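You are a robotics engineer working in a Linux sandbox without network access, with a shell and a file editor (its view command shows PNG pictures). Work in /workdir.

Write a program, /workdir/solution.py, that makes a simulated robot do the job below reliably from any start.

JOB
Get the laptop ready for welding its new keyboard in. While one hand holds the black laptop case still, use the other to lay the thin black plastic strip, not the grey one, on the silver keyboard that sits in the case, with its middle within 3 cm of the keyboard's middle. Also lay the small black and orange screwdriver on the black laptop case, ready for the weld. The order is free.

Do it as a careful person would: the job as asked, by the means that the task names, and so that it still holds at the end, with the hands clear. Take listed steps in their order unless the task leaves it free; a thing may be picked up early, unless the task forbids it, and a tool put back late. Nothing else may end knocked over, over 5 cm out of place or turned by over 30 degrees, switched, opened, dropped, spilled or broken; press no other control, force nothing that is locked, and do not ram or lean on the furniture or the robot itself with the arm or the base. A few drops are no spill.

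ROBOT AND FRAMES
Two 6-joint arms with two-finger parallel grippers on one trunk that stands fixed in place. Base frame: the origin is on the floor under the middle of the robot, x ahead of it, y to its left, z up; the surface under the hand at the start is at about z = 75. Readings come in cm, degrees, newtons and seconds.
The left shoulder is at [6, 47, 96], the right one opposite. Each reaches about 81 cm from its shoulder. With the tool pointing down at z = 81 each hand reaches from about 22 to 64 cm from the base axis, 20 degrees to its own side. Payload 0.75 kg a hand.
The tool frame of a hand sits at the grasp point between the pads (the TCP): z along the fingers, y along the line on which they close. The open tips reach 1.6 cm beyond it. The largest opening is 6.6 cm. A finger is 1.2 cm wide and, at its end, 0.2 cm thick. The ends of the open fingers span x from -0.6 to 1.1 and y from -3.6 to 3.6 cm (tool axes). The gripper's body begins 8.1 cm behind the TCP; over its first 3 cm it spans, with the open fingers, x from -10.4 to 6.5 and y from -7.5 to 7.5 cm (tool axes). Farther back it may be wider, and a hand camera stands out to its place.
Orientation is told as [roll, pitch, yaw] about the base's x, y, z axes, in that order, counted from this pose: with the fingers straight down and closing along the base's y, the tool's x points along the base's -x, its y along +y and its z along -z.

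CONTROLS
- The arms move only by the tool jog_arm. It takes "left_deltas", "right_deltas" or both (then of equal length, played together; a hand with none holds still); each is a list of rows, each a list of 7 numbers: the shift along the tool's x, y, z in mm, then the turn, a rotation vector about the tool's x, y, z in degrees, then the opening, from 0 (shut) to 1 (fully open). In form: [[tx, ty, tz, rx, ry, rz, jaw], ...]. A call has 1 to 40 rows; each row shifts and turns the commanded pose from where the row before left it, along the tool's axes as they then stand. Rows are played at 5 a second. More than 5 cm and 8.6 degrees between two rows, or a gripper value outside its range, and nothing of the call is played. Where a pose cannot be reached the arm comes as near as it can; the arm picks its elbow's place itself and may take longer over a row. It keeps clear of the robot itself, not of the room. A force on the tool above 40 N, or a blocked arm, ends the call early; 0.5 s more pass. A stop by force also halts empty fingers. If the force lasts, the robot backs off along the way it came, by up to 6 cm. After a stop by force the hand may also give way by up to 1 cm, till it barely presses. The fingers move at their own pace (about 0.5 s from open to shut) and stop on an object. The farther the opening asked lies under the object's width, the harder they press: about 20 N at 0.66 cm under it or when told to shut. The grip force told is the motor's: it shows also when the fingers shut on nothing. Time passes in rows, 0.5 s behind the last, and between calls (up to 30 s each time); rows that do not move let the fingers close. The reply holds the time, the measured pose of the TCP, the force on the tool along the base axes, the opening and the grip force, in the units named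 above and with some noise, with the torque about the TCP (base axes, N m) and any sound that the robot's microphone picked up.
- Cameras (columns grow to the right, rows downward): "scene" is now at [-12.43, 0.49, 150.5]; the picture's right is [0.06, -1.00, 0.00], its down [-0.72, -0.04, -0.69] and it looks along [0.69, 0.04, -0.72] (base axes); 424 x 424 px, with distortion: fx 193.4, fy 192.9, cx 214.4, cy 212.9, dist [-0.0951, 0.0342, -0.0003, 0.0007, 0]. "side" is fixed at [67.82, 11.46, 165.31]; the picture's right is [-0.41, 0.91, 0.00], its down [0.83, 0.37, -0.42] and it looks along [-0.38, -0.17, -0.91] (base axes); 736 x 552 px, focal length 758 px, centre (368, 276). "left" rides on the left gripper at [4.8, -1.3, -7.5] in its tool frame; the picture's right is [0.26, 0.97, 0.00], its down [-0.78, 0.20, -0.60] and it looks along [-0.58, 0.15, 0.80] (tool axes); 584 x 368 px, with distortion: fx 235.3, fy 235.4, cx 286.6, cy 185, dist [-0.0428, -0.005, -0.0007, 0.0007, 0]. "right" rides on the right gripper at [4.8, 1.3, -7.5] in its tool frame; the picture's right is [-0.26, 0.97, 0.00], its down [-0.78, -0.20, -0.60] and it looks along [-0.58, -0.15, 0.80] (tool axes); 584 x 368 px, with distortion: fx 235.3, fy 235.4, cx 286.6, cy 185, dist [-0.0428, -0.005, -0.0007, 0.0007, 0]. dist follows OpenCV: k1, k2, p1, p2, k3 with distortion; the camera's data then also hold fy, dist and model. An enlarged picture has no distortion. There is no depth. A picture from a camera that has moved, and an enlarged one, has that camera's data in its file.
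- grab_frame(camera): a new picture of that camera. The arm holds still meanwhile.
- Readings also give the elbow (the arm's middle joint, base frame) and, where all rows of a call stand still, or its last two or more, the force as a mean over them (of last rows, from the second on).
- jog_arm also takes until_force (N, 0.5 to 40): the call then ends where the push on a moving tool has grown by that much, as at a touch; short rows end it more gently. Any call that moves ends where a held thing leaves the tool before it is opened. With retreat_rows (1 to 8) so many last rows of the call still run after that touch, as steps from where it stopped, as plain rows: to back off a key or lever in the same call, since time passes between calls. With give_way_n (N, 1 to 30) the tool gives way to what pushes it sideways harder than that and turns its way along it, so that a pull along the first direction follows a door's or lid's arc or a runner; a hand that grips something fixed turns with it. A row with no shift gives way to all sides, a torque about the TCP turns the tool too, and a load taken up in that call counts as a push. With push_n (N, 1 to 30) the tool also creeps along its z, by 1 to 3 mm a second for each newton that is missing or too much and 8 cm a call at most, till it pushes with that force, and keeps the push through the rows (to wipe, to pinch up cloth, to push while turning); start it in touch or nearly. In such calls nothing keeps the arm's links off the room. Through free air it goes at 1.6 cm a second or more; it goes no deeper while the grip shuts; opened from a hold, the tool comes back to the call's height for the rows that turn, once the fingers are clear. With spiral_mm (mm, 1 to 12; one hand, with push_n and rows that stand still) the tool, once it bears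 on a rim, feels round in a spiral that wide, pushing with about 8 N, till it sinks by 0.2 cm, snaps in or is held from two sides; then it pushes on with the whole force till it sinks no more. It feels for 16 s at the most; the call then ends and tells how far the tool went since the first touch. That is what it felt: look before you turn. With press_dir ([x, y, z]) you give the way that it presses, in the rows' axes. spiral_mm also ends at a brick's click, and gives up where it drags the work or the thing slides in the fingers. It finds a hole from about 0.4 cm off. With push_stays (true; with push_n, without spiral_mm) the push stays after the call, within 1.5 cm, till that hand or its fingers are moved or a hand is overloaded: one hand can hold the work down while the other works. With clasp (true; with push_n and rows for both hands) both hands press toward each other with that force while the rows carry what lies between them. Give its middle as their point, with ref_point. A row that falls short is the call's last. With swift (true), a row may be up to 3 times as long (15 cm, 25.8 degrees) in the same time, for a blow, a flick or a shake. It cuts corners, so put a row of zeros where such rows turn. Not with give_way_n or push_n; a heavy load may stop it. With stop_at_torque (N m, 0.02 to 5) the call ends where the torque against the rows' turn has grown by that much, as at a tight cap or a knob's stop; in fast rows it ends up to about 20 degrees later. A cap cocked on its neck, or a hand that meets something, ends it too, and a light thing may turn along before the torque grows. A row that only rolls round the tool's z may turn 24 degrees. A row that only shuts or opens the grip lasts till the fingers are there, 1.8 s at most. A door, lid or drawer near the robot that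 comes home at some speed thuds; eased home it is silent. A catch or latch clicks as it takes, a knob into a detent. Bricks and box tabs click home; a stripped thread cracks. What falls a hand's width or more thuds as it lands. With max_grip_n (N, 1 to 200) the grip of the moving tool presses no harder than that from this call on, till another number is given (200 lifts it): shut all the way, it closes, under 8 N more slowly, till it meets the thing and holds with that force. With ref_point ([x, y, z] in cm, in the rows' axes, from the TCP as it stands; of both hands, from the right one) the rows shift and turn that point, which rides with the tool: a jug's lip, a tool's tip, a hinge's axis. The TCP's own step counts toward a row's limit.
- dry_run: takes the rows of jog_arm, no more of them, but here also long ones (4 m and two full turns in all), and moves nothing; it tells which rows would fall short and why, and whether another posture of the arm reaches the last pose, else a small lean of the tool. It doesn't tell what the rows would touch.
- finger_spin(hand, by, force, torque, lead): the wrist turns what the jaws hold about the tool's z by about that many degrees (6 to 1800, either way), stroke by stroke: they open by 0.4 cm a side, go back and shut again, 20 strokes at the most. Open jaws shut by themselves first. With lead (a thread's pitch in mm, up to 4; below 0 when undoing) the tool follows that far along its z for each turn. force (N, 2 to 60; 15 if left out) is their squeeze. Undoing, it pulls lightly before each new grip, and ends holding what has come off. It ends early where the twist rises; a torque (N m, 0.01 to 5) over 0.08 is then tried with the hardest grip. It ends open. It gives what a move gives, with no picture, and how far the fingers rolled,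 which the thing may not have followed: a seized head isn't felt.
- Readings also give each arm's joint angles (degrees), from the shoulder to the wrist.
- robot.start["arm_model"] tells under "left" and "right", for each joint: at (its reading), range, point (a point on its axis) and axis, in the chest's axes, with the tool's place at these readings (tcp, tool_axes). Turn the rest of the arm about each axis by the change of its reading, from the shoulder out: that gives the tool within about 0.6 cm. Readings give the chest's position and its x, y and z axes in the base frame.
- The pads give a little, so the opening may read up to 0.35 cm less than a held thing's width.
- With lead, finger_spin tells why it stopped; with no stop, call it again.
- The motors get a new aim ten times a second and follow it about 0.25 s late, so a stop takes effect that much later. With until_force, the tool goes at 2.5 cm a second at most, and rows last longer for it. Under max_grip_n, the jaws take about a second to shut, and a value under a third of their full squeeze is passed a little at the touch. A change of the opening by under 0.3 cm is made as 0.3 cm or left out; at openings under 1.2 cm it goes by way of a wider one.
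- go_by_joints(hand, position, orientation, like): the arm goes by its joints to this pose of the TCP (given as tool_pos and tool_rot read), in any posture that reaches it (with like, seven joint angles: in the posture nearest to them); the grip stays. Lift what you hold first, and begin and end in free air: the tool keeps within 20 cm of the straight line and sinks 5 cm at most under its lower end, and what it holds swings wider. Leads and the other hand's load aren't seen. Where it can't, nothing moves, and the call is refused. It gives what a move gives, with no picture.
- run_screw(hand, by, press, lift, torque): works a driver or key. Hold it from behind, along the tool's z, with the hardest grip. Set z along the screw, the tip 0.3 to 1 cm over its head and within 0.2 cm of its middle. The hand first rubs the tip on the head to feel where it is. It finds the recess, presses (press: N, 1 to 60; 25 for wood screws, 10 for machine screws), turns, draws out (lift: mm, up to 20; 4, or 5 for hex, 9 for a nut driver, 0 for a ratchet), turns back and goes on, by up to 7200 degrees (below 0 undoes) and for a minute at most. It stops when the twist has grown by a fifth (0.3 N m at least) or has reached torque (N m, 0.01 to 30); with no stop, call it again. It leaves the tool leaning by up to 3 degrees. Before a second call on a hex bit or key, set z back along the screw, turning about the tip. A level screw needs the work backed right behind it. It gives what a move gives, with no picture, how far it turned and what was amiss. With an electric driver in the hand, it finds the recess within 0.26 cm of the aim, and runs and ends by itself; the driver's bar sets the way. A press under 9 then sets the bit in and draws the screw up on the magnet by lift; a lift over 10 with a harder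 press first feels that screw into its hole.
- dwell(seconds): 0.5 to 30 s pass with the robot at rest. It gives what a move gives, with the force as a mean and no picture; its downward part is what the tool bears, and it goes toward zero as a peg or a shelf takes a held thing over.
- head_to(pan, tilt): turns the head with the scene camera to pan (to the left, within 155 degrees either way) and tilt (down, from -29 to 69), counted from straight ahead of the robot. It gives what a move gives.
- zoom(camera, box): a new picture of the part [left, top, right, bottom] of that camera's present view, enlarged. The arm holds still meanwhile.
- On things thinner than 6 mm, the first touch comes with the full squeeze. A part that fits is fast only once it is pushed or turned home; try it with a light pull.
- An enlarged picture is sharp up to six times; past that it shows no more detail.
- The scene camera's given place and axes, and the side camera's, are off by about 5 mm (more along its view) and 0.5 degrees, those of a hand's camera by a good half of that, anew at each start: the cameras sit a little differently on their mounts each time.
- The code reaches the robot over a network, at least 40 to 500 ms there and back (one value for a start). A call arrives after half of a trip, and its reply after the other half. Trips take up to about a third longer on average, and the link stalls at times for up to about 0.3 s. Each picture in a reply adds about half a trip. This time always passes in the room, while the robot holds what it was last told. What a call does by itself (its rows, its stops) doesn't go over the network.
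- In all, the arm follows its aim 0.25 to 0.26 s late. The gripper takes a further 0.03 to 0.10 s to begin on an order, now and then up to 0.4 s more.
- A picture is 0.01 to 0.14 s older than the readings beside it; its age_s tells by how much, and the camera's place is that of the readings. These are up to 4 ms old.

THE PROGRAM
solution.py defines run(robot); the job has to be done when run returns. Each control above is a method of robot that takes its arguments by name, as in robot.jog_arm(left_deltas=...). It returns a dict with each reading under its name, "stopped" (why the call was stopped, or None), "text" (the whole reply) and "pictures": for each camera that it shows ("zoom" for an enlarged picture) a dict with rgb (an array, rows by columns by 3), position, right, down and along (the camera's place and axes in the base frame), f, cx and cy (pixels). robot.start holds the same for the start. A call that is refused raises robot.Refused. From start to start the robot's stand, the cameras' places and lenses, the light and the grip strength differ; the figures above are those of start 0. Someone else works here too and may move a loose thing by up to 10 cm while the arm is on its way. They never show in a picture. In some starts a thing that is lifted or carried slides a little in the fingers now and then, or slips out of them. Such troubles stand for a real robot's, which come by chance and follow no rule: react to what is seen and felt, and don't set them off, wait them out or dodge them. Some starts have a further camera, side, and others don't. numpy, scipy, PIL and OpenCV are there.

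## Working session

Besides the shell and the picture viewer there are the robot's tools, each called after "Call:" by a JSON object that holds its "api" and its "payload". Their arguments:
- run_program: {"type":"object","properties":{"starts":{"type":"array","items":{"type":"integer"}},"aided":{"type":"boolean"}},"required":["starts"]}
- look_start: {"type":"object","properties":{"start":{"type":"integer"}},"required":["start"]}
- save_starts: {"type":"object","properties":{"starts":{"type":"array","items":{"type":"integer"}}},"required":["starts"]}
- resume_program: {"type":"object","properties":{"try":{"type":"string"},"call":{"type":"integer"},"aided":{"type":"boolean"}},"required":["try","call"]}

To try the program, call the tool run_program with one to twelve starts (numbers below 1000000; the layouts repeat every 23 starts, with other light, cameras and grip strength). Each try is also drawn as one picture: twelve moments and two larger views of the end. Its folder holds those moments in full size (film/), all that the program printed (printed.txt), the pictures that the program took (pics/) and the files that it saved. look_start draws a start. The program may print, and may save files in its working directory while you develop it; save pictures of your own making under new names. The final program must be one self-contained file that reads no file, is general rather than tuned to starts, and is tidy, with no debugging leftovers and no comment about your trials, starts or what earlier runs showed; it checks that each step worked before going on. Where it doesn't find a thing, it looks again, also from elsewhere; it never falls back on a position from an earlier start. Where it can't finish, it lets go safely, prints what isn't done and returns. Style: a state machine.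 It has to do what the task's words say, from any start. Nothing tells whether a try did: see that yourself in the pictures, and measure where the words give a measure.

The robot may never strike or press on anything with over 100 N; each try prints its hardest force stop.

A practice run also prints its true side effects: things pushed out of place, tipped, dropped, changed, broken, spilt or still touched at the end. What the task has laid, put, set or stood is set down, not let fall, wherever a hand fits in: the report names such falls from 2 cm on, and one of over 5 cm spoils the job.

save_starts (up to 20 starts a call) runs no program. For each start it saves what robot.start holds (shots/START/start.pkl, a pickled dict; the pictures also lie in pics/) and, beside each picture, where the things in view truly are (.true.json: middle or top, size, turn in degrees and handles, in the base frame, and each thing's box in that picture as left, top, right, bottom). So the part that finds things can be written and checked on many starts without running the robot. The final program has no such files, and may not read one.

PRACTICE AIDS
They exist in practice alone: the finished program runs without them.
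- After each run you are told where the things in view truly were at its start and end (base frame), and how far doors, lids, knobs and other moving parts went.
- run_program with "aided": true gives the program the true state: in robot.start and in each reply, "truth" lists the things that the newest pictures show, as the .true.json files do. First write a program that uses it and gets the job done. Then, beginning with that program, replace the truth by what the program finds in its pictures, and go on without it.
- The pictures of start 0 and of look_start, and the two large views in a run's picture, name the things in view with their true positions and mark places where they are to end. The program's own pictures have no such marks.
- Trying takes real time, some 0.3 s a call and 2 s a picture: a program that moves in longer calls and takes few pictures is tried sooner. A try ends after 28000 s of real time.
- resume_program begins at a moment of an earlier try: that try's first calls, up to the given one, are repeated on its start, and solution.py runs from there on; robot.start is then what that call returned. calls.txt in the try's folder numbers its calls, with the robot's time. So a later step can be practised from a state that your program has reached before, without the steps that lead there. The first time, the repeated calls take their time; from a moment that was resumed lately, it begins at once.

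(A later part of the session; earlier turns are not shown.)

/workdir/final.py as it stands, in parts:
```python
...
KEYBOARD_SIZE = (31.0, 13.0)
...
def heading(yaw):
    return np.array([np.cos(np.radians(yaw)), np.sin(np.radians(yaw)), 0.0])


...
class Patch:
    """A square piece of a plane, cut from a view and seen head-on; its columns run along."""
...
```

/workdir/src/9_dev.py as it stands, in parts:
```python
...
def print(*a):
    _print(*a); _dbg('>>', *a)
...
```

Call:
{"api": "run_program", "payload": {"starts": [117,120,123,124,125,126,127,128]}}

```text
start 117: the program ran to its end; ended at 156 s after 75 calls; force stops 0; side effects: none; picture: runs/024_start117/film.png
truly, at the start (base frame, cm): black plastic strip middle [47.2, 6.8, 75.7], turned -106.0 degrees; laptop top case middle [32.1, 4.0, 75.6], turned -90.0 degrees; new laptop keyboard middle [35.2, 4.3, 75.6], turned -90.0 degrees; small screwdriver middle [56.1, -9.5, 76.7], turned 84.0 degrees; keyboard flat lead middle [31.7, -10.4, 77.8], turned to -0.1 degrees (shut -25.0, open 150.0); keyboard flat lead end middle [37.0, -8.6, 78.3], turned to -0.0 degrees (shut -25.0, open 150.0); green soldering iron middle [31.1, 30.0, 76.3], turned -72.0 degrees; silicone repair mat middle [40.7, 3.3, 75.4], turned -90.0 degrees; pliers middle [29.9, -22.2, 75.8], turned -178.0 degrees; steel pry tool middle [45.4, 0.6, 75.4], turned -92.0 degrees; steel bracket middle [43.5, 29.2, 75.1], turned -90.0 degrees; second parts box lid middle [53.0, 16.6, 75.9], turned to -0.0 degrees (shut 0.0, open 186.0); first parts box lid middle [53.0, 21.1, 75.9], turned to -0.0 degrees (shut 0.0, open 186.0); grey plastic strip middle [53.2, 5.8, 75.6], turned -97.0 degrees; tweezers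 arm middle [52.0, -4.6, 76.1], turned to -0.0 degrees (shut 0.0, open 3.0); steel tweezers middle [52.0, -5.1, 75.6], turned -94.0 degrees
truly, at the end (base frame, cm): black plastic strip middle [35.0, 3.5, 75.9], turned -89.0 degrees; laptop top case middle [32.1, 4.1, 75.6], turned -90.0 degrees; new laptop keyboard middle [35.2, 4.4, 75.6], turned -90.0 degrees; small screwdriver middle [24.9, 9.0, 76.4], turned 90.0 degrees; green soldering iron middle [31.1, 30.0, 76.3], turned -72.0 degrees; pliers middle [29.9, -22.2, 75.8], turned -178.0 degrees; steel bracket middle [43.5, 29.2, 75.1], turned -90.0 degrees; old laptop keyboard middle [46.0, -33.1, 75.3], turned 2.0 degrees; tip thermometer middle [41.0, -48.0, 76.6], turned -90.0 degrees; keyboard flat lead middle [31.9, -10.2, 77.6], turned to -3.4 degrees (shut -25.0, open 150.0); small wooden brush middle [51.0, -33.0, 75.9], turned -165.0 degrees; keyboard flat lead end middle [37.2, -8.4, 77.8], turned to -0.9 degrees (shut -25.0, open 150.0); big flat screwdriver middle [26.7, -61.4, 76.2], turned -90.0 degrees; first parts box lid middle [53.1, 21.2, 75.9], turned to -0.0 degrees (shut 0.0, open 186.0); sponge middle [55.0, -46.0, 76.6]; second parts box lid middle [53.1, 16.6, 75.9], turned to -0.0 degrees (shut 0.0, open 186.0)
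truly, parts that move: keyboard flat lead turns from -25 (shut) to 150 (open) degrees: -0.1 at the start, -3.4 to -0.1 on the way, -3.4 at the end; keyboard flat lead end turns from -25 (shut) to 150 (open) degrees: -0 at the start, -0.9 to -0 on the way, -0.9 at the end; second parts box lid turns from 0 (shut) to 186 (open) degrees: -0 at the start, -0 to -0 on the way, -0 at the end; first parts box lid turns from 0 (shut) to 186 (open) degrees: -0 at the start, -0 to -0 on the way, -0 at the end; tweezers arm turns from 0 (shut) to 3 (open) degrees: -0 at the start, -0 to -0 on the way, -0 at the end; thermometer switch turns from -12 (shut) to 12 (open) degrees: -12 at the start, -12 to -12 on the way, -12 at the end; third parts box lid turns from 0 (shut) to 186 (open) degrees: 185.8 at the start, 185.8 to 185.8 on the way, 185.8 at the end
The left hand goes for the black strip.
The right hand goes for the screwdriver.
CARRY: jog_arm was stopped: stopped in row 7 (right hand): the held thing left the tool; the commanded pose is now the measured one
The right hand goes for the screwdriver.
Done: the strip lies on the keyboard and the screwdriver on the case.

start 120: the program ran to its end; ended at 155 s after 74 calls; force stops 0; side effects: none; picture: runs/024_start120/film.png
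truly, at the start (base frame, cm): black plastic strip middle [47.2, 6.8, 75.7], turned -106.0 degrees; laptop top case middle [32.1, 4.0, 75.6], turned -90.0 degrees; new laptop keyboard middle [35.2, 4.3, 75.6], turned -90.0 degrees; small screwdriver middle [56.1, -9.5, 76.7], turned 84.0 degrees; silicone repair mat middle [40.7, 3.3, 75.4], turned -90.0 degrees; second parts box lid middle [53.0, 16.6, 75.9], turned to -0.0 degrees (shut 0.0, open 186.0); keyboard flat lead end middle [37.0, -8.6, 78.3], turned to -0.0 degrees (shut -25.0, open 150.0); keyboard flat lead middle [31.7, -10.4, 77.8], turned to -0.1 degrees (shut -25.0, open 150.0); first parts box lid middle [53.0, 21.1, 75.9], turned to -0.0 degrees (shut 0.0, open 186.0); green soldering iron middle [31.1, 30.0, 76.3], turned -72.0 degrees; steel bracket middle [43.5, 29.2, 75.1], turned -90.0 degrees; steel pry tool middle [45.4, 0.6, 75.4], turned -92.0 degrees; grey plastic strip middle [53.2, 5.8, 75.6], turned -97.0 degrees; pliers middle [29.9, -22.2, 75.8], turned -178.0 degrees; third parts box lid middle [60.0, 12.5, 75.5], turned to 185.6 degrees (shut 0.0, open 186.0); tweezers arm middle [52.0, -4.6, 76.1], turned to -0.0 degrees (shut 0.0, open 3.0)
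truly, at the end (base frame, cm): black plastic strip middle [34.9, 4.1, 75.9], turned -88.0 degrees; laptop top case middle [32.1, 4.2, 75.6], turned -90.0 degrees; new laptop keyboard middle [35.2, 4.5, 75.6], turned -90.0 degrees; small screwdriver middle [24.6, 8.8, 76.5], turned 92.0 degrees; green soldering iron middle [31.1, 30.0, 76.3], turned -72.0 degrees; pliers middle [29.9, -22.2, 75.8], turned -178.0 degrees; steel bracket middle [43.5, 29.2, 75.1], turned -90.0 degrees; old laptop keyboard middle [46.0, -33.1, 75.3], turned 2.0 degrees; tip thermometer middle [41.0, -48.0, 76.6], turned -90.0 degrees; keyboard flat lead middle [31.9, -10.2, 77.6], turned to -3.7 degrees (shut -25.0, open 150.0); small wooden brush middle [51.0, -33.0, 75.9], turned -165.0 degrees; keyboard flat lead end middle [37.1, -8.4, 77.8], turned to -0.9 degrees (shut -25.0, open 150.0); big flat screwdriver middle [26.7, -61.4, 76.2], turned -90.0 degrees; first parts box lid middle [53.1, 21.2, 75.9], turned to -0.0 degrees (shut 0.0, open 186.0); sponge middle [55.0, -46.0, 76.6]; second parts box lid middle [53.1, 16.7, 75.9], turned to -0.0 degrees (shut 0.0, open 186.0)
truly, parts that move: second parts box lid turns from 0 (shut) to 186 (open) degrees: -0 at the start, -0 to -0 on the way, -0 at the end; keyboard flat lead end turns from -25 (shut) to 150 (open) degrees: -0 at the start, -0.9 to -0 on the way, -0.9 at the end; keyboard flat lead turns from -25 (shut) to 150 (open) degrees: -0.1 at the start, -3.7 to -0.1 on the way, -3.7 at the end; first parts box lid turns from 0 (shut) to 186 (open) degrees: -0 at the start, -0 to -0 on the way, -0 at the end; third parts box lid turns from 0 (shut) to 186 (open) degrees: 185.6 at the start, 185.6 to 185.8 on the way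, 185.8 at the end; tweezers arm turns from 0 (shut) to 3 (open) degrees: -0 at the start, -0 to -0 on the way, -0 at the end; thermometer switch turns from -12 (shut) to 12 (open) degrees: -12 at the start, -12 to -12 on the way, -12 at the end
The left hand goes for the black strip.
ALIGN: the black strip is not where it was seen
The left hand goes for the black strip.
The right hand goes for the screwdriver.
Done: the strip lies on the keyboard and the screwdriver on the case.

start 123: the program ran to its end; ended at 119 s after 58 calls; force stops 0; side effects: none; picture: runs/024_start123/film.png
truly, at the start (base frame, cm): black plastic strip middle [47.2, 6.8, 75.7], turned -106.0 degrees; laptop top case middle [32.1, 4.0, 75.6], turned -90.0 degrees; new laptop keyboard middle [35.2, 4.3, 75.6], turned -90.0 degrees; small screwdriver middle [56.1, -9.5, 76.7], turned 84.0 degrees; keyboard flat lead middle [31.7, -10.4, 77.8], turned to -0.1 degrees (shut -25.0, open 150.0); keyboard flat lead end middle [37.0, -8.6, 78.3], turned to -0.0 degrees (shut -25.0, open 150.0); pliers middle [29.9, -22.2, 75.8], turned -178.0 degrees; steel pry tool middle [45.4, 0.6, 75.4], turned -92.0 degrees; tweezers arm middle [52.0, -4.6, 76.1], turned to -0.0 degrees (shut 0.0, open 3.0); silicone repair mat middle [40.7, 3.3, 75.4], turned -90.0 degrees; steel tweezers middle [52.0, -5.1, 75.6], turned -94.0 degrees; green soldering iron middle [31.1, 30.0, 76.3], turned -72.0 degrees; old laptop keyboard middle [46.0, -33.1, 75.3], turned 2.0 degrees; small wooden brush middle [51.0, -33.0, 75.9], turned -165.0 degrees; steel bracket middle [43.5, 29.2, 75.1], turned -90.0 degrees; second parts box lid middle [53.0, 16.6, 75.9], turned to -0.0 degrees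 (shut 0.0, open 186.0)
truly, at the end (base frame, cm): black plastic strip middle [34.8, 3.9, 75.9], turned -89.0 degrees; laptop top case middle [32.1, 4.1, 75.6], turned -90.0 degrees; new laptop keyboard middle [35.2, 4.4, 75.6], turned -90.0 degrees; small screwdriver middle [24.8, 8.4, 76.5], turned 92.0 degrees; green soldering iron middle [31.1, 30.0, 76.3], turned -72.0 degrees; pliers middle [29.9, -22.2, 75.8], turned -178.0 degrees; thermometer switch middle [36.2, -50.3, 78.1], turned to -12.0 degrees (shut -12.0, open 12.0); steel bracket middle [43.5, 29.2, 75.1], turned -90.0 degrees; old laptop keyboard middle [46.0, -33.1, 75.3], turned 2.0 degrees; tip thermometer middle [41.0, -48.0, 76.6], turned -90.0 degrees; keyboard flat lead middle [31.8, -10.3, 77.6], turned to -3.0 degrees (shut -25.0, open 150.0); small wooden brush middle [51.0, -33.0, 75.9], turned -165.0 degrees; big flat screwdriver middle [26.7, -61.4, 76.2], turned -90.0 degrees; keyboard flat lead end middle [37.1, -8.5, 77.9], turned to -0.8 degrees (shut -25.0, open 150.0); first parts box lid middle [53.1, 21.1, 75.9], turned to -0.0 degrees (shut 0.0, open 186.0); sponge middle [55.0, -46.0, 76.6]
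truly, parts that move: keyboard flat lead turns from -25 (shut) to 150 (open) degrees: -0.1 at the start, -3 to -0.1 on the way, -3 at the end; keyboard flat lead end turns from -25 (shut) to 150 (open) degrees: -0 at the start, -0.8 to -0 on the way, -0.8 at the end; tweezers arm turns from 0 (shut) to 3 (open) degrees: -0 at the start, -0 to -0 on the way, -0 at the end; second parts box lid turns from 0 (shut) to 186 (open) degrees: -0 at the start, -0 to -0 on the way, -0 at the end; first parts box lid turns from 0 (shut) to 186 (open) degrees: -0 at the start, -0 to -0 on the way, -0 at the end; thermometer switch turns from -12 (shut) to 12 (open) degrees: -12 at the start, -12 to -12 on the way, -12 at the end; third parts box lid turns from 0 (shut) to 186 (open) degrees: 185.8 at the start, 185.8 to 185.8 on the way, 185.8 at the end
The left hand goes for the black strip.
The right hand goes for the screwdriver.
Done: the strip lies on the keyboard and the screwdriver on the case.

start 124: the program ran to its end; ended at 119 s after 55 calls; force stops 0; side effects: none; picture: runs/024_start124/film.png
truly, at the start (base frame, cm): black plastic strip middle [52.2, 6.8, 75.7], turned -106.0 degrees; laptop top case middle [37.1, 4.0, 75.6], turned -90.0 degrees; new laptop keyboard middle [40.2, 4.3, 75.6], turned -90.0 degrees; small screwdriver middle [61.1, -9.5, 76.7], turned 84.0 degrees; keyboard flat lead middle [36.7, -10.4, 77.8], turned to -0.1 degrees (shut -25.0, open 150.0); keyboard flat lead end middle [42.0, -8.6, 78.3], turned to -0.0 degrees (shut -25.0, open 150.0); pliers middle [34.9, -22.2, 75.8], turned -178.0 degrees; steel pry tool middle [50.4, 0.6, 75.4], turned -92.0 degrees; silicone repair mat middle [45.7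, 3.3, 75.4], turned -90.0 degrees; tweezers arm middle [57.0, -4.6, 76.1], turned to -0.0 degrees (shut 0.0, open 3.0); steel tweezers middle [57.0, -5.1, 75.6], turned -94.0 degrees; green soldering iron middle [36.1, 30.0, 76.3], turned -72.0 degrees; old laptop keyboard middle [51.0, -33.1, 75.3], turned 2.0 degrees; grey plastic strip middle [58.2, 5.8, 75.6], turned -97.0 degrees; steel bracket middle [48.5, 29.2, 75.1], turned -90.0 degrees; small wooden brush middle [56.0, -33.0, 75.9], turned -165.0 degrees
truly, at the end (base frame, cm): black plastic strip middle [40.3, 4.0, 75.9], turned -89.0 degrees; laptop top case middle [37.1, 4.1, 75.6], turned -90.0 degrees; new laptop keyboard middle [40.2, 4.4, 75.6], turned -90.0 degrees; small screwdriver middle [30.7, 8.9, 76.4], turned 92.0 degrees; green soldering iron middle [36.1, 30.0, 76.3], turned -72.0 degrees; pliers middle [34.9, -22.2, 75.8], turned -178.0 degrees; thermometer switch middle [41.2, -50.3, 78.1], turned to -12.0 degrees (shut -12.0, open 12.0); steel bracket middle [48.5, 29.2, 75.1], turned -90.0 degrees; tip thermometer middle [46.0, -48.0, 76.6], turned -90.0 degrees; keyboard flat lead middle [36.9, -10.3, 77.6], turned to -3.1 degrees (shut -25.0, open 150.0); old laptop keyboard middle [51.0, -33.1, 75.3], turned 2.0 degrees; big flat screwdriver middle [31.7, -61.4, 76.2], turned -90.0 degrees; keyboard flat lead end middle [42.1, -8.5, 77.9], turned to -0.8 degrees (shut -25.0, open 150.0); small wooden brush middle [56.0, -33.0, 75.9], turned -165.0 degrees; first parts box lid middle [58.1, 21.1, 75.9], turned to -0.0 degrees (shut 0.0, open 186.0); sponge middle [60.0, -46.0, 76.6]
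truly, parts that move: keyboard flat lead turns from -25 (shut) to 150 (open) degrees: -0.1 at the start, -3.1 to -0.1 on the way, -3.1 at the end; keyboard flat lead end turns from -25 (shut) to 150 (open) degrees: -0 at the start, -0.8 to -0 on the way, -0.8 at the end; tweezers arm turns from 0 (shut) to 3 (open) degrees: -0 at the start, -0 to -0 on the way, -0 at the end; thermometer switch turns from -12 (shut) to 12 (open) degrees: -12 at the start, -12 to -12 on the way, -12 at the end; first parts box lid turns from 0 (shut) to 186 (open) degrees: -0 at the start, -0 to -0 on the way, -0 at the end; second parts box lid turns from 0 (shut) to 186 (open) degrees: -0 at the start, -0 to -0 on the way, -0 at the end; third parts box lid turns from 0 (shut) to 186 (open) degrees: 185.6 at the start, 185.6 to 185.8 on the way, 185.8 at the end
The left hand goes for the black strip.
The right hand goes for the screwdriver.
Done: the strip lies on the keyboard and the screwdriver on the case.

start 125: the program ran to its end; ended at 142 s after 56 calls; force stops 0; side effects: none; picture: runs/024_start125/film.png
truly, at the start (base frame, cm): black plastic strip middle [47.2, 11.8, 75.7], turned -106.0 degrees; laptop top case middle [32.1, 9.0, 75.6], turned -90.0 degrees; new laptop keyboard middle [35.2, 9.3, 75.6], turned -90.0 degrees; small screwdriver middle [56.1, -4.5, 76.7], turned 84.0 degrees; keyboard flat lead end middle [37.0, -3.6, 78.3], turned to -0.0 degrees (shut -25.0, open 150.0); keyboard flat lead middle [31.7, -5.4, 77.8], turned to -0.1 degrees (shut -25.0, open 150.0); pliers middle [29.9, -17.2, 75.8], turned -178.0 degrees; green soldering iron middle [31.1, 35.0, 76.3], turned -72.0 degrees; steel pry tool middle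 [45.4, 5.6, 75.4], turned -92.0 degrees; steel bracket middle [43.5, 34.2, 75.1], turned -90.0 degrees; tweezers arm middle [52.0, 0.4, 76.1], turned to -0.0 degrees (shut 0.0, open 3.0); silicone repair mat middle [40.7, 8.3, 75.4], turned -90.0 degrees; steel tweezers middle [52.0, -0.1, 75.6], turned -94.0 degrees; first parts box lid middle [53.0, 26.1, 75.9], turned to -0.0 degrees (shut 0.0, open 186.0); second parts box lid middle [53.0, 21.6, 75.9], turned to -0.0 degrees (shut 0.0, open 186.0); old laptop keyboard middle [46.0, -28.1, 75.3], turned 2.0 degrees
truly, at the end (base frame, cm): black plastic strip middle [34.7, 9.0, 75.9], turned -91.0 degrees; laptop top case middle [32.1, 9.1, 75.6], turned -90.0 degrees; new laptop keyboard middle [35.2, 9.4, 75.6], turned -90.0 degrees; small screwdriver middle [25.2, 13.4, 76.5], turned 89.0 degrees; green soldering iron middle [31.1, 35.0, 76.3], turned -72.0 degrees; thermometer switch middle [36.2, -45.3, 78.1], turned to -12.0 degrees (shut -12.0, open 12.0); tip thermometer middle [41.0, -43.0, 76.6], turned -90.0 degrees; steel bracket middle [43.5, 34.2, 75.1], turned -90.0 degrees; pliers middle [29.9, -17.2, 75.8], turned -178.0 degrees; old laptop keyboard middle [46.0, -28.1, 75.3], turned 2.0 degrees; big flat screwdriver middle [26.7, -56.4, 76.2], turned -90.0 degrees; small wooden brush middle [51.0, -28.0, 75.9], turned -165.0 degrees; first parts box lid middle [53.1, 26.1, 75.9], turned to -0.0 degrees (shut 0.0, open 186.0); keyboard flat lead middle [31.9, -5.3, 77.6], turned to -3.7 degrees (shut -25.0, open 150.0); sponge middle [55.0, -41.0, 76.6]; second parts box lid middle [53.1, 21.6, 75.9], turned to -0.0 degrees (shut 0.0, open 186.0)
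truly, parts that move: keyboard flat lead end turns from -25 (shut) to 150 (open) degrees: -0 at the start, -0.9 to -0 on the way, -0.9 at the end; keyboard flat lead turns from -25 (shut) to 150 (open) degrees: -0.1 at the start, -3.7 to -0.1 on the way, -3.7 at the end; tweezers arm turns from 0 (shut) to 3 (open) degrees: -0 at the start, -0 to -0 on the way, -0 at the end; first parts box lid turns from 0 (shut) to 186 (open) degrees: -0 at the start, -0 to -0 on the way, -0 at the end; second parts box lid turns from 0 (shut) to 186 (open) degrees: -0 at the start, -0 to -0 on the way, -0 at the end; thermometer switch turns from -12 (shut) to 12 (open) degrees: -12 at the start, -12 to -12 on the way, -12 at the end; third parts box lid turns from 0 (shut) to 186 (open) degrees: 185.8 at the start, 185.8 to 185.8 on the way, 185.8 at the end
The left hand goes for the black strip.
The right hand goes for the screwdriver.
Done: the strip lies on the keyboard and the screwdriver on the case.

start 126: the program ran to its end; ended at 118 s after 56 calls; force stops 0; side effects: none; picture: runs/024_start126/film.png
truly, at the start (base frame, cm): black plastic strip middle [47.2, 6.8, 75.7], turned -106.0 degrees; laptop top case middle [32.1, 4.0, 75.6], turned -90.0 degrees; new laptop keyboard middle [35.2, 4.3, 75.6], turned -90.0 degrees; small screwdriver middle [56.1, -9.5, 76.7], turned 84.0 degrees; keyboard flat lead end middle [37.0, -8.6, 78.3], turned to -0.0 degrees (shut -25.0, open 150.0); keyboard flat lead middle [31.7, -10.4, 77.8], turned to -0.1 degrees (shut -25.0, open 150.0); tweezers arm middle [52.0, -4.6, 76.1], turned to -0.0 degrees (shut 0.0, open 3.0); pliers middle [29.9, -22.2, 75.8], turned -178.0 degrees; steel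 pry tool middle [45.4, 0.6, 75.4], turned -92.0 degrees; steel tweezers middle [52.0, -5.1, 75.6], turned -94.0 degrees; silicone repair mat middle [40.7, 3.3, 75.4], turned -90.0 degrees; grey plastic strip middle [53.2, 5.8, 75.6], turned -97.0 degrees; old laptop keyboard middle [46.0, -33.1, 75.3], turned 2.0 degrees; small wooden brush middle [51.0, -33.0, 75.9], turned -165.0 degrees; green soldering iron middle [31.1, 30.0, 76.3], turned -72.0 degrees; magnifying glass middle [65.0, -7.0, 75.9], turned -85.0 degrees
truly, at the end (base frame, cm): black plastic strip middle [35.4, 4.2, 75.9], turned -91.0 degrees; laptop top case middle [32.1, 4.1, 75.6], turned -90.0 degrees; new laptop keyboard middle [35.2, 4.4, 75.6], turned -90.0 degrees; small screwdriver middle [25.2, 9.0, 76.4], turned 93.0 degrees; green soldering iron middle [31.1, 30.0, 76.3], turned -72.0 degrees; pliers middle [29.9, -22.2, 75.8], turned -178.0 degrees; thermometer switch middle [36.2, -50.3, 78.1], turned to -12.0 degrees (shut -12.0, open 12.0); steel bracket middle [43.5, 29.2, 75.1], turned -90.0 degrees; old laptop keyboard middle [46.0, -33.1, 75.3], turned 2.0 degrees; tip thermometer middle [41.0, -48.0, 76.6], turned -90.0 degrees; small wooden brush middle [51.0, -33.0, 75.9], turned -165.0 degrees; keyboard flat lead middle [31.9, -10.3, 77.6], turned to -3.0 degrees (shut -25.0, open 150.0); big flat screwdriver middle [26.7, -61.4, 76.2], turned -90.0 degrees; keyboard flat lead end middle [37.1, -8.5, 77.9], turned to -0.8 degrees (shut -25.0, open 150.0); first parts box lid middle [53.1, 21.1, 75.9], turned to -0.0 degrees (shut 0.0, open 186.0); sponge middle [55.0, -46.0, 76.6]
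truly, parts that move: keyboard flat lead end turns from -25 (shut) to 150 (open) degrees: -0 at the start, -0.8 to -0 on the way, -0.8 at the end; keyboard flat lead turns from -25 (shut) to 150 (open) degrees: -0.1 at the start, -3 to -0.1 on the way, -3 at the end; tweezers arm turns from 0 (shut) to 3 (open) degrees: -0 at the start, -0 to -0 on the way, -0 at the end; thermometer switch turns from -12 (shut) to 12 (open) degrees: -12 at the start, -12 to -12 on the way, -12 at the end; first parts box lid turns from 0 (shut) to 186 (open) degrees: -0 at the start, -0 to -0 on the way, -0 at the end; second parts box lid turns from 0 (shut) to 186 (open) degrees: -0 at the start, -0 to -0 on the way, -0 at the end; third parts box lid turns from 0 (shut) to 186 (open) degrees: 185.8 at the start, 185.8 to 185.8 on the way, 185.8 at the end
The left hand goes for the black strip.
The right hand goes for the screwdriver.
Done: the strip lies on the keyboard and the screwdriver on the case.

start 127: the program ran to its end; ended at 170 s after 95 calls; force stops 0; side effects: none; picture: runs/024_start127/film.png
truly, at the start (base frame, cm): black plastic strip middle [47.2, 11.9, 75.7], turned -106.0 degrees; laptop top case middle [32.1, 9.0, 75.6], turned -90.0 degrees; new laptop keyboard middle [35.2, 9.3, 75.6], turned -90.0 degrees; small screwdriver middle [56.1, -4.5, 76.7], turned 84.0 degrees; keyboard flat lead end middle [37.0, -3.5, 78.3], turned to -0.0 degrees (shut -25.0, open 150.0); keyboard flat lead middle [31.7, -5.3, 77.8], turned to -0.1 degrees (shut -25.0, open 150.0); silicone repair mat middle [40.7, 8.3, 75.4], turned -90.0 degrees; green soldering iron middle [31.1, 35.0, 76.3], turned -72.0 degrees; second parts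 box lid middle [53.0, 21.6, 75.9], turned to -0.0 degrees (shut 0.0, open 186.0); steel pry tool middle [45.4, 5.6, 75.4], turned -92.0 degrees; first parts box lid middle [53.0, 26.1, 75.9], turned to -0.0 degrees (shut 0.0, open 186.0); pliers middle [29.9, -17.2, 75.8], turned -178.0 degrees; steel bracket middle [43.5, 34.2, 75.1], turned -90.0 degrees; grey plastic strip middle [53.2, 10.9, 75.6], turned -97.0 degrees; tweezers arm middle [52.0, 0.4, 76.1], turned to -0.0 degrees (shut 0.0, open 3.0); third parts box lid middle [60.0, 17.5, 75.5], turned to 185.6 degrees (shut 0.0, open 186.0)
truly, at the end (base frame, cm): black plastic strip middle [35.4, 8.5, 75.9], turned -90.0 degrees; laptop top case middle [32.1, 9.1, 75.6], turned -90.0 degrees; new laptop keyboard middle [35.2, 9.4, 75.6], turned -90.0 degrees; small screwdriver middle [25.0, 13.6, 76.5], turned 97.0 degrees; green soldering iron middle [31.1, 35.0, 76.3], turned -72.0 degrees; thermometer switch middle [36.2, -45.3, 78.1], turned to -12.0 degrees (shut -12.0, open 12.0); tip thermometer middle [41.0, -43.0, 76.6], turned -90.0 degrees; steel bracket middle [43.5, 34.2, 75.1], turned -90.0 degrees; pliers middle [29.9, -17.2, 75.8], turned -178.0 degrees; old laptop keyboard middle [46.0, -28.1, 75.3], turned 2.0 degrees; big flat screwdriver middle [26.7, -56.4, 76.2], turned -90.0 degrees; small wooden brush middle [51.0, -28.0, 75.9], turned -165.0 degrees; first parts box lid middle [53.1, 26.2, 75.9], turned to -0.0 degrees (shut 0.0, open 186.0); keyboard flat lead middle [31.9, -5.3, 77.6], turned to -3.9 degrees (shut -25.0, open 150.0); sponge middle [55.0, -41.0, 76.6]; second parts box lid middle [53.1, 21.6, 75.9], turned to -0.0 degrees (shut 0.0, open 186.0)
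truly, parts that move: keyboard flat lead end turns from -25 (shut) to 150 (open) degrees: -0 at the start, -1 to -0 on the way, -1 at the end; keyboard flat lead turns from -25 (shut) to 150 (open) degrees: -0.1 at the start, -3.9 to -0.1 on the way, -3.9 at the end; second parts box lid turns from 0 (shut) to 186 (open) degrees: -0 at the start, -0 to -0 on the way, -0 at the end; first parts box lid turns from 0 (shut) to 186 (open) degrees: -0 at the start, -0 to -0 on the way, -0 at the end; tweezers arm turns from 0 (shut) to 3 (open) degrees: -0 at the start, -0 to 1.8 on the way, -0 at the end; third parts box lid turns from 0 (shut) to 186 (open) degrees: 185.6 at the start, 185.6 to 185.8 on the way, 185.8 at the end; thermometer switch turns from -12 (shut) to 12 (open) degrees: -12 at the start, -12 to -12 on the way, -12 at the end
The left hand goes for the black strip.
The right hand goes for the screwdriver.
CARRY: jog_arm was stopped: stopped in row 6 (right hand): the held thing left the tool; the commanded pose is now the measured one
The right hand goes for the screwdriver.
Done: the strip lies on the keyboard and the screwdriver on the case.

start 128: the program ran to its end; ended at 113 s after 54 calls; force stops 0; side effects: none; picture: runs/024_start128/film.png
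truly, at the start (base frame, cm): black plastic strip middle [47.2, 6.9, 75.7], turned -106.0 degrees; laptop top case middle [32.1, 4.0, 75.6], turned -90.0 degrees; new laptop keyboard middle [35.2, 4.3, 75.6], turned -90.0 degrees; small screwdriver middle [56.1, -9.5, 76.7], turned 84.0 degrees; keyboard flat lead middle [31.7, -10.3, 77.8], turned to -0.1 degrees (shut -25.0, open 150.0); keyboard flat lead end middle [37.0, -8.5, 78.3], turned to -0.0 degrees (shut -25.0, open 150.0); green soldering iron middle [31.1, 30.0, 76.3], turned -72.0 degrees; steel bracket middle [43.5, 29.2, 75.1], turned -90.0 degrees; pliers middle [29.9, -22.2, 75.8], turned -178.0 degrees; first parts box lid middle [53.0, 21.1, 75.9], turned to -0.0 degrees (shut 0.0, open 186.0); second parts box lid middle [53.0, 16.6, 75.9], turned to -0.0 degrees (shut 0.0, open 186.0); silicone repair mat middle [40.7, 3.3, 75.4], turned -90.0 degrees; steel pry tool middle [45.4, 0.6, 75.4], turned -92.0 degrees; grey plastic strip middle [53.2, 5.9, 75.6], turned -97.0 degrees; soldering iron stand middle [58.0, 31.1, 79.7], turned -117.0 degrees; third parts box lid middle [60.0, 12.5, 75.5], turned to 185.6 degrees (shut 0.0, open 186.0)
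truly, at the end (base frame, cm): black plastic strip middle [35.4, 3.5, 75.9], turned -90.0 degrees; laptop top case middle [32.1, 4.1, 75.6], turned -90.0 degrees; new laptop keyboard middle [35.2, 4.4, 75.6], turned -90.0 degrees; small screwdriver middle [24.7, 8.8, 76.5], turned 91.0 degrees; green soldering iron middle [31.1, 30.0, 76.3], turned -72.0 degrees; pliers middle [29.9, -22.2, 75.8], turned -178.0 degrees; steel bracket middle [43.5, 29.2, 75.1], turned -90.0 degrees; old laptop keyboard middle [46.0, -33.1, 75.3], turned 2.0 degrees; tip thermometer middle [41.0, -48.0, 76.6], turned -90.0 degrees; keyboard flat lead middle [31.8, -10.3, 77.6], turned to -3.0 degrees (shut -25.0, open 150.0); small wooden brush middle [51.0, -33.0, 75.9], turned -165.0 degrees; keyboard flat lead end middle [37.1, -8.5, 77.9], turned to -0.8 degrees (shut -25.0, open 150.0); big flat screwdriver middle [26.7, -61.4, 76.2], turned -90.0 degrees; first parts box lid middle [53.1, 21.1, 75.9], turned to -0.0 degrees (shut 0.0, open 186.0); sponge middle [55.0, -46.0, 76.6]; second parts box lid middle [53.1, 16.6, 75.9], turned to -0.0 degrees (shut 0.0, open 186.0)
truly, parts that move: keyboard flat lead turns from -25 (shut) to 150 (open) degrees: -0.1 at the start, -3 to -0.1 on the way, -3 at the end; keyboard flat lead end turns from -25 (shut) to 150 (open) degrees: -0 at the start, -0.8 to -0 on the way, -0.8 at the end; first parts box lid turns from 0 (shut) to 186 (open) degrees: -0 at the start, -0 to -0 on the way, -0 at the end; second parts box lid turns from 0 (shut) to 186 (open) degrees: -0 at the start, -0 to -0 on the way, -0 at the end; third parts box lid turns from 0 (shut) to 186 (open) degrees: 185.6 at the start, 185.6 to 185.8 on the way, 185.8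 at the end; tweezers arm turns from 0 (shut) to 3 (open) degrees: -0 at the start, -0 to -0 on the way, -0 at the end; thermometer switch turns from -12 (shut) to 12 (open) degrees: -12 at the start, -12 to -12 on the way, -12 at the end
The left hand goes for the black strip.
The right hand goes for the screwdriver.
Done: the strip lies on the keyboard and the screwdriver on the case.
```

```bash
cd /workdir && python summ.py 024 && cat > t_shift.py <<'EOF'
import pickle,glob,sys,numpy as np,cv2
import final as F
def mk(cls,d):
    o=cls.__new__(cls); o.__dict__.update(d); return o
def cs(reference, view, keyboard, reach):
    def edge_directions(source, half):
        patch = F.Patch(source, keyboard.centre, F.heading(keyboard.yaw), F.heading(keyboard.yaw + 90), half, 0.1)
        fields = []
        for layer in (patch.red, patch.blue):
            slopes = np.array(np.gradient(cv2.GaussianBlur(layer, (0, 0), 2.0)))
            fields += list(slopes / np.sqrt((slopes ** 2).sum(axis=0) + 0.03 ** 2))
        return np.dstack(fields).astype(np.float32)
    half = F.KEYBOARD_SIZE[0] / 2 + 2.5
    case = edge_directions(reference, half)[int((half - F.KEYBOARD_SIZE[1] / 2 - 2.5) / 0.1):]
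    surroundings = edge_directions(view, half + reach)
    surroundings = surroundings[-len(case) - 2 * round(reach / 0.1):]
    M=cv2.matchTemplate(surroundings, case, cv2.TM_CCORR_NORMED)
    _, score, _, (column, row) = cv2.minMaxLoc(M)
    yy,xx=np.mgrid[:M.shape[0],:M.shape[1]]
    far=np.hypot(yy-row,xx-column)>12
    return score, M[far].max(), (0.1*column-reach,0.1*row-reach)
rows=[]
for f in sorted(glob.glob('runs/02[3-9]*/rec.pkl')):
    for k,e in enumerate(pickle.load(open(f,'rb'))):
        if e[0]=='shift':
            s,s2,sh=cs(mk(F.View,e[1]),mk(F.View,e[2]),mk(F.Spot,e[3]),4.0)
            rows.append((s,s2,f.split('/')[1],k,np.round(sh,1), e[2]['place'].round()))
rows.sort(key=lambda r:r[0])
for r in rows[:14]: print('%.2f %.2f'%r[:2],*r[2:])
print(len(rows)); rows.sort(key=lambda r:r[0]/r[1])
for r in rows[:8]: print('%.2f %.2f'%r[:2],*r[2:])
sc=[r for r in rows if r[5][2]>140]; print('scene', sorted(round(r[0],2) for r in sc))
EOF
python t_shift.py
```

```text
== 024_start117
h.37 b.79(47.7,7.2,72) P(0,0,20) 
L:strip c.17 c.68 c.27 P(0,0,20) o.54 o.49 W1.68@77.03 h.36 d.92(35.5,3.7,91) P(0,0,15) 
R:screw c.19 P(0,0,15) h.25 h.19 W2.35@77.78 [CARRY: jog_arm was stopped: stopped in row 7 (right hand): the held] h.38 d.92(35.5,3.6,91) P(0,3,5) 
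R:screw c.20 P(0,0,10) h.23 P(0,0,15) h.16 W2.35@77.76 h.54 d.93(35.5,3.6,91) [Done: the strip lies on the keyboard and the screwdriver on the cas]
== 024_start120
h.34 b.80(46.9,7.7,71) P(0,0,20) 
L:strip c.16 c.66 c.29 P(0,0,20) o.61 o.25 [ALIGN: the black strip is not where it was seen] h.36 d.75(46.7,4.6,72) P(2.4,0,20) 
L:strip c.15 c.65 c.35 P(2.4,0,20) o.52 o.38 W1.7@77.64 h.35 d.79(34.7,4.8,92) P(0,0,20) 
R:screw c.17 P(0,0,15) h.25 h.17 W2.35@77.85 h.49 d.78(34.7,4.9,92) [Done: the strip lies on the keyboard and the screwdriver on the cas]
== 024_start123
h.26 b.64(46.3,7.4,72) P(0,0,20) 
L:strip c.28 c.68 c.32 P(0,0,20) o.63 o.58 N o.59 N o.58 W1.68@76.89 h.25 d.87(34.2,4.1,91) P(0,0,15) 
R:screw c.38 P(0,0,15) h.26 h.19 W2.32@78.47 h.40 d.86(34.2,4.1,92) [Done: the strip lies on the keyboard and the screwdriver on the cas]
== 024_start124
h.32 b.74(51.3,7.7,73) P(0,0,20) 
L:strip c.42 c.72 c.36 P(0,-3,25) o.59 o.50 W1.7@77.03 h.31 d.89(39.6,4.6,91) P(0,9,25) 
R:screw c.45 P(0,6,25) h.22 h.18 W2.32@77.87 h.52 d.89(39.6,4.6,91) [Done: the strip lies on the keyboard and the screwdriver on the cas]
== 024_start125
h.47 b.79(46.1,11.5,73) P(0,0,20) 
L:strip c.27 c.68 c.21 P(0,0,20) o.59 o.55 N o.55 W1.69@77.53 h.47 d.74(33.8,8.4,90) P(0,0,25) 
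R:screw c.23 P(0,3,15) h.22 h.16 W2.35@77.89 h.62 d.75(33.8,8.4,90) [Done: the strip lies on the keyboard and the screwdriver on the cas]
== 024_start126
h.45 b.68(47.2,7.8,73) P(0,0,20) 
L:strip c.32 c.68 c.32 P(0,0,20) o.63 o.57 W1.7@77.41 h.44 d.89(35.5,4.7,90) P(0,0,15) 
R:screw c.36 P(0,0,10) h.23 h.19 W2.35@78.51 h.67 d.90(35.5,4.7,90) [Done: the strip lies on the keyboard and the screwdriver on the cas]
== 024_start127
h.35 b.80(47.6,11.1,71) P(0,0,20) 
L:strip c.32 c.67 c.41 P(0,0,20) o.57 o.52 N o.51 W1.67@77.18 h.35 d.91(36.0,7.7,90) P(0,3,20) 
R:screw c.27 P(0,3,20) h.22 h.13 W2.35@78.04 [CARRY: jog_arm was stopped: stopped in row 6 (right hand): the held] h.36 d.92(36.0,7.7,90) P(0,0,20) 
R:screw c.27 P(0,0,20) h.19 h.15 W2.39@77.7 h.49 d.92(36.0,7.7,90) [Done: the strip lies on the keyboard and the screwdriver on the cas]
== 024_start128
h.33 b.74(46.9,7.0,73) P(0,0,20) 
L:strip c.37 c.66 c.37 P(0,0,20) o.60 o.56 W1.69@77.41 h.31 d.90(35.0,3.3,89) P(0,0,15) 
R:screw c.41 P(0,0,15) h.27 h.19 W2.34@77.91 h.52 d.90(35.0,3.3,89) [Done: the strip lies on the keyboard and the screwdriver on the cas]
0.13 0.09 023_start119 0 [0.2 1.1] [36. 10. 95.]
0.15 0.12 024_start120 5 [-1.6 -0.4] [37.  4. 95.]
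0.16 0.11 024_start120 0 [-1.3 -0.4] [37.  5. 95.]
0.16 0.11 023_start120 0 [-1.3 -0.5] [37.  5. 95.]
0.17 0.13 024_start117 0 [-0.6  0.6] [37.  4. 95.]
0.17 0.13 023_start115 0 [-1.3 -0.1] [41.  6. 95.]
0.17 0.13 023_start117 0 [-0.6  0.6] [37.  4. 95.]
0.17 0.14 024_start120 10 [-1.6 -0.3] [37.  5. 95.]
0.17 0.14 023_start120 8 [-1.6 -0.4] [36.  4. 95.]
0.18 0.14 023_start120 5 [-1.6 -0.4] [37.  5. 95.]
0.19 0.13 024_start117 5 [-0.9  0.4] [36.  4. 95.]
0.19 0.15 023_start113 2 [ 0.9 -0.1] [37.  4. 95.]
0.20 0.15 023_start118 2 [ 1.7 -1. ] [41.  5. 95.]
0.20 0.14 023_start117 5 [-0.9  0.5] [36.  3. 95.]
88
0.21 0.18 024_start125 2 [ 0.5 -1.4] [37.  9. 95.]
0.20 0.17 023_start122 5 [1.3 0.3] [36.  9. 94.]
0.27 0.22 023_start117 2 [-0.7  0.8] [36.  4. 95.]
0.27 0.22 024_start117 2 [-0.7  0.8] [36.  4. 95.]
0.17 0.14 023_start120 8 [-1.6 -0.4] [36.  4. 95.]
0.23 0.19 024_start125 6 [ 0.4 -0.6] [37.  9. 95.]
0.27 0.22 023_start120 2 [-0.3 -0.6] [36.  4. 95.]
0.18 0.14 023_start120 5 [-1.6 -0.4] [37.  5. 95.]
scene [0.65, 0.66, 0.66, 0.66, 0.66, 0.67, 0.67, 0.68, 0.68, 0.68, 0.68, 0.68, 0.68, 0.68, 0.68, 0.7, 0.7, 0.71, 0.71, 0.72, 0.72]
```

```bash
cd /workdir && cat > t_shift2.py <<'EOF'
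import pickle,glob,sys,numpy as np,cv2
import final as F
def mk(cls,d):
    o=cls.__new__(cls); o.__dict__.update(d); return o
rows=[]
for name,k in [('023_start119',0),('024_start120',5),('024_start125',2),('024_start124',0)]:
    e=pickle.load(open(f'runs/{name}/rec.pkl','rb'))[k]
    ref,view,kb=mk(F.View,e[1]),mk(F.View,e[2]),mk(F.Spot,e[3])
    ims=[]
    for v,c in ((ref,kb.centre),(view,kb.centre+e[4][0])):
        p=F.Patch(v,c,F.heading(kb.yaw),F.heading(kb.yaw+90),18,0.1)
        ims.append(np.clip(np.exp(np.dstack([p.red,p.green,p.blue]))-12,0,255).astype(np.uint8))
    ims.append(cv2.resize(view.rgb,(573,361)))
    rows.append(np.hstack(ims))
cv2.imwrite('v/a.png',np.vstack(rows)[...,::-1])
EOF
python t_shift2.py
```

```text
(no output)
```

View /workdir/v/a.png

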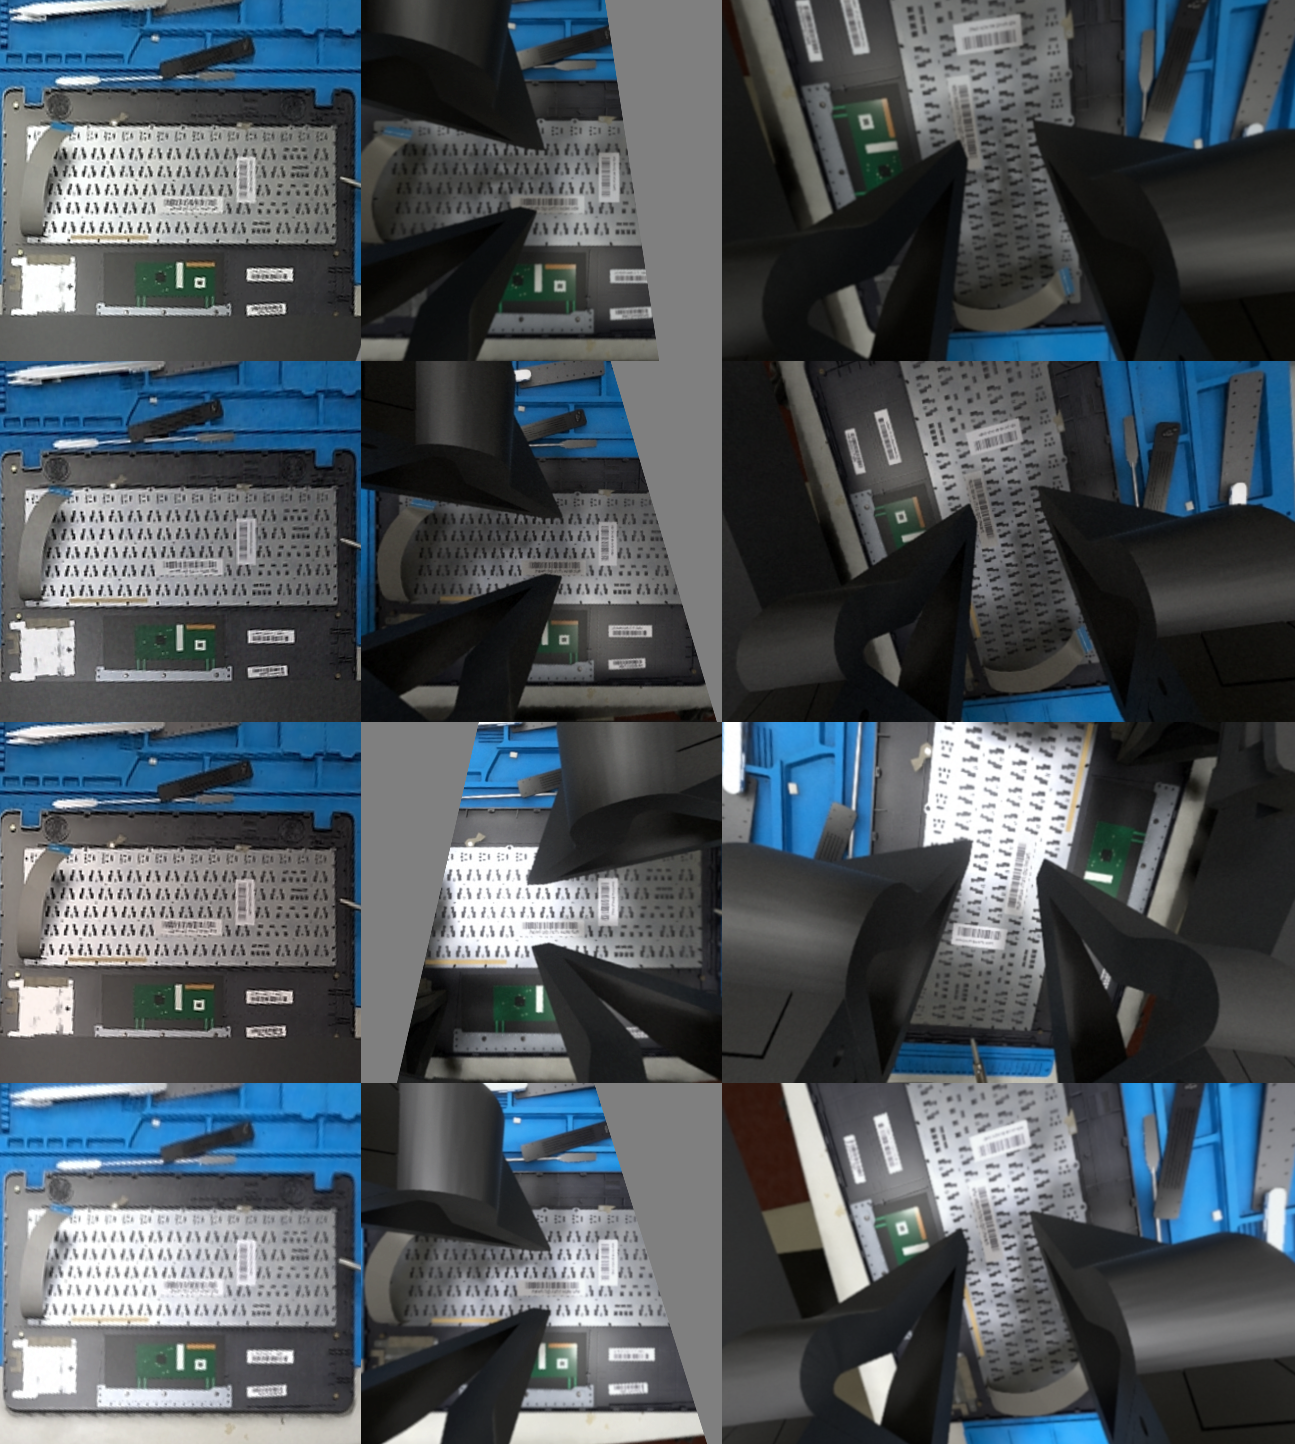

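```bash
cd /workdir && cat > t_shift3.py <<'EOF'
import pickle,glob,sys,numpy as np,cv2,time
import final as F
def mk(cls,d):
    o=cls.__new__(cls); o.__dict__.update(d); return o
def cs(reference, view, keyboard, reach, scales):
    def edge_directions(source, half, scale=1.0):
        patch = F.Patch(source, keyboard.centre, scale*F.heading(keyboard.yaw), scale*F.heading(keyboard.yaw + 90), half, 0.1)
        fields = []
        for layer in (patch.red, patch.blue):
            slopes = np.array(np.gradient(cv2.GaussianBlur(layer, (0, 0), 2.0)))
            fields += list(slopes / np.sqrt((slopes ** 2).sum(axis=0) + 0.03 ** 2))
        return np.dstack(fields).astype(np.float32)
    half = F.KEYBOARD_SIZE[0] / 2 + 2.5
    case = edge_directions(reference, half)[int((half - F.KEYBOARD_SIZE[1] / 2 - 2.5) / 0.1):]
    Ms=[]
    for sc in scales:
        surroundings = edge_directions(view, half + reach, sc)
        surroundings = surroundings[-len(case) - 2 * round(reach / 0.1):]
        Ms.append(cv2.matchTemplate(surroundings, case, cv2.TM_CCORR_NORMED))
    k=int(np.argmax([m.max() for m in Ms])); M=np.max(Ms,axis=0)
    _, score, _, (column, row) = cv2.minMaxLoc(M)
    yy,xx=np.mgrid[:M.shape[0],:M.shape[1]]
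    far=np.hypot(yy-row,xx-column)>12
    return score, M[far].max(), scales[k]*np.array((0.1*column-reach,0.1*row-reach)), scales[k]
rows=[]
for f in sorted(glob.glob('runs/02[3-9]*/rec.pkl')):
    for k,e in enumerate(pickle.load(open(f,'rb'))):
        if e[0]=='shift' and e[2]['place'][2]<140:
            a=(mk(F.View,e[1]),mk(F.View,e[2]),mk(F.Spot,e[3]),4.0)
            r0=cs(*a,[1.0]); t=time.process_time(); r1=cs(*a,np.arange(0.9,1.13,0.02)); t=time.process_time()-t
            rows.append((r0[0],r0[1],r1[0],r1[1],r1[3],f.split('/')[1],k,np.round(r1[2]-r0[2],1)))
rows.sort(key=lambda r:r[0])
for r in rows[:16]: print('%.2f/%.2f -> %.2f/%.2f scale %.2f'%r[:5],*r[5:])
a=np.array([r[:5] for r in rows]); print(t, len(a),'min',a[:,2].min(),'ratio min',(a[:,2]/a[:,3]).min(),'2nd max',a[:,3].max(),'scales',np.percentile(a[:,4],[0,10,50,90,100]), np.abs([r[7] for r in rows]).max(axis=0))
EOF
python t_shift3.py
```

```text
0.13/0.09 -> 0.38/0.26 scale 1.08 023_start119 0 [-0.3 -0.2]
0.15/0.12 -> 0.42/0.29 scale 0.94 024_start120 5 [0.4 0.2]
0.16/0.11 -> 0.39/0.25 scale 0.94 024_start120 0 [0.5 0.1]
0.16/0.11 -> 0.39/0.25 scale 0.94 023_start120 0 [0.5 0.1]
0.17/0.13 -> 0.39/0.26 scale 0.96 024_start117 0 [0.5 0.2]
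0.17/0.13 -> 0.41/0.27 scale 0.96 023_start115 0 [-0.  0.]
0.17/0.13 -> 0.40/0.27 scale 0.96 023_start117 0 [0.5 0.1]
0.17/0.14 -> 0.43/0.27 scale 0.94 024_start120 10 [0.5 0.1]
0.17/0.14 -> 0.40/0.26 scale 0.94 023_start120 8 [0.4 0.1]
0.18/0.14 -> 0.41/0.27 scale 0.94 023_start120 5 [0.5 0.1]
0.19/0.13 -> 0.40/0.26 scale 0.94 024_start117 5 [0.3 0.2]
0.19/0.15 -> 0.41/0.25 scale 1.04 023_start113 2 [-0.6 -0.1]
0.20/0.15 -> 0.41/0.29 scale 1.04 023_start118 2 [-0.6 -0.1]
0.20/0.14 -> 0.40/0.27 scale 0.94 023_start117 5 [0.3 0.2]
0.20/0.14 -> 0.41/0.27 scale 0.94 024_start117 8 [0.3 0.2]
0.20/0.17 -> 0.38/0.24 scale 0.96 023_start122 5 [-0.2 -0. ]
0.25266457300000056 67 min 0.33639416098594666 ratio min 1.3714690941608716 2nd max 0.30929479002952576 scales [0.94 0.94 1.   1.02 1.08] [0.6 0.3]
```

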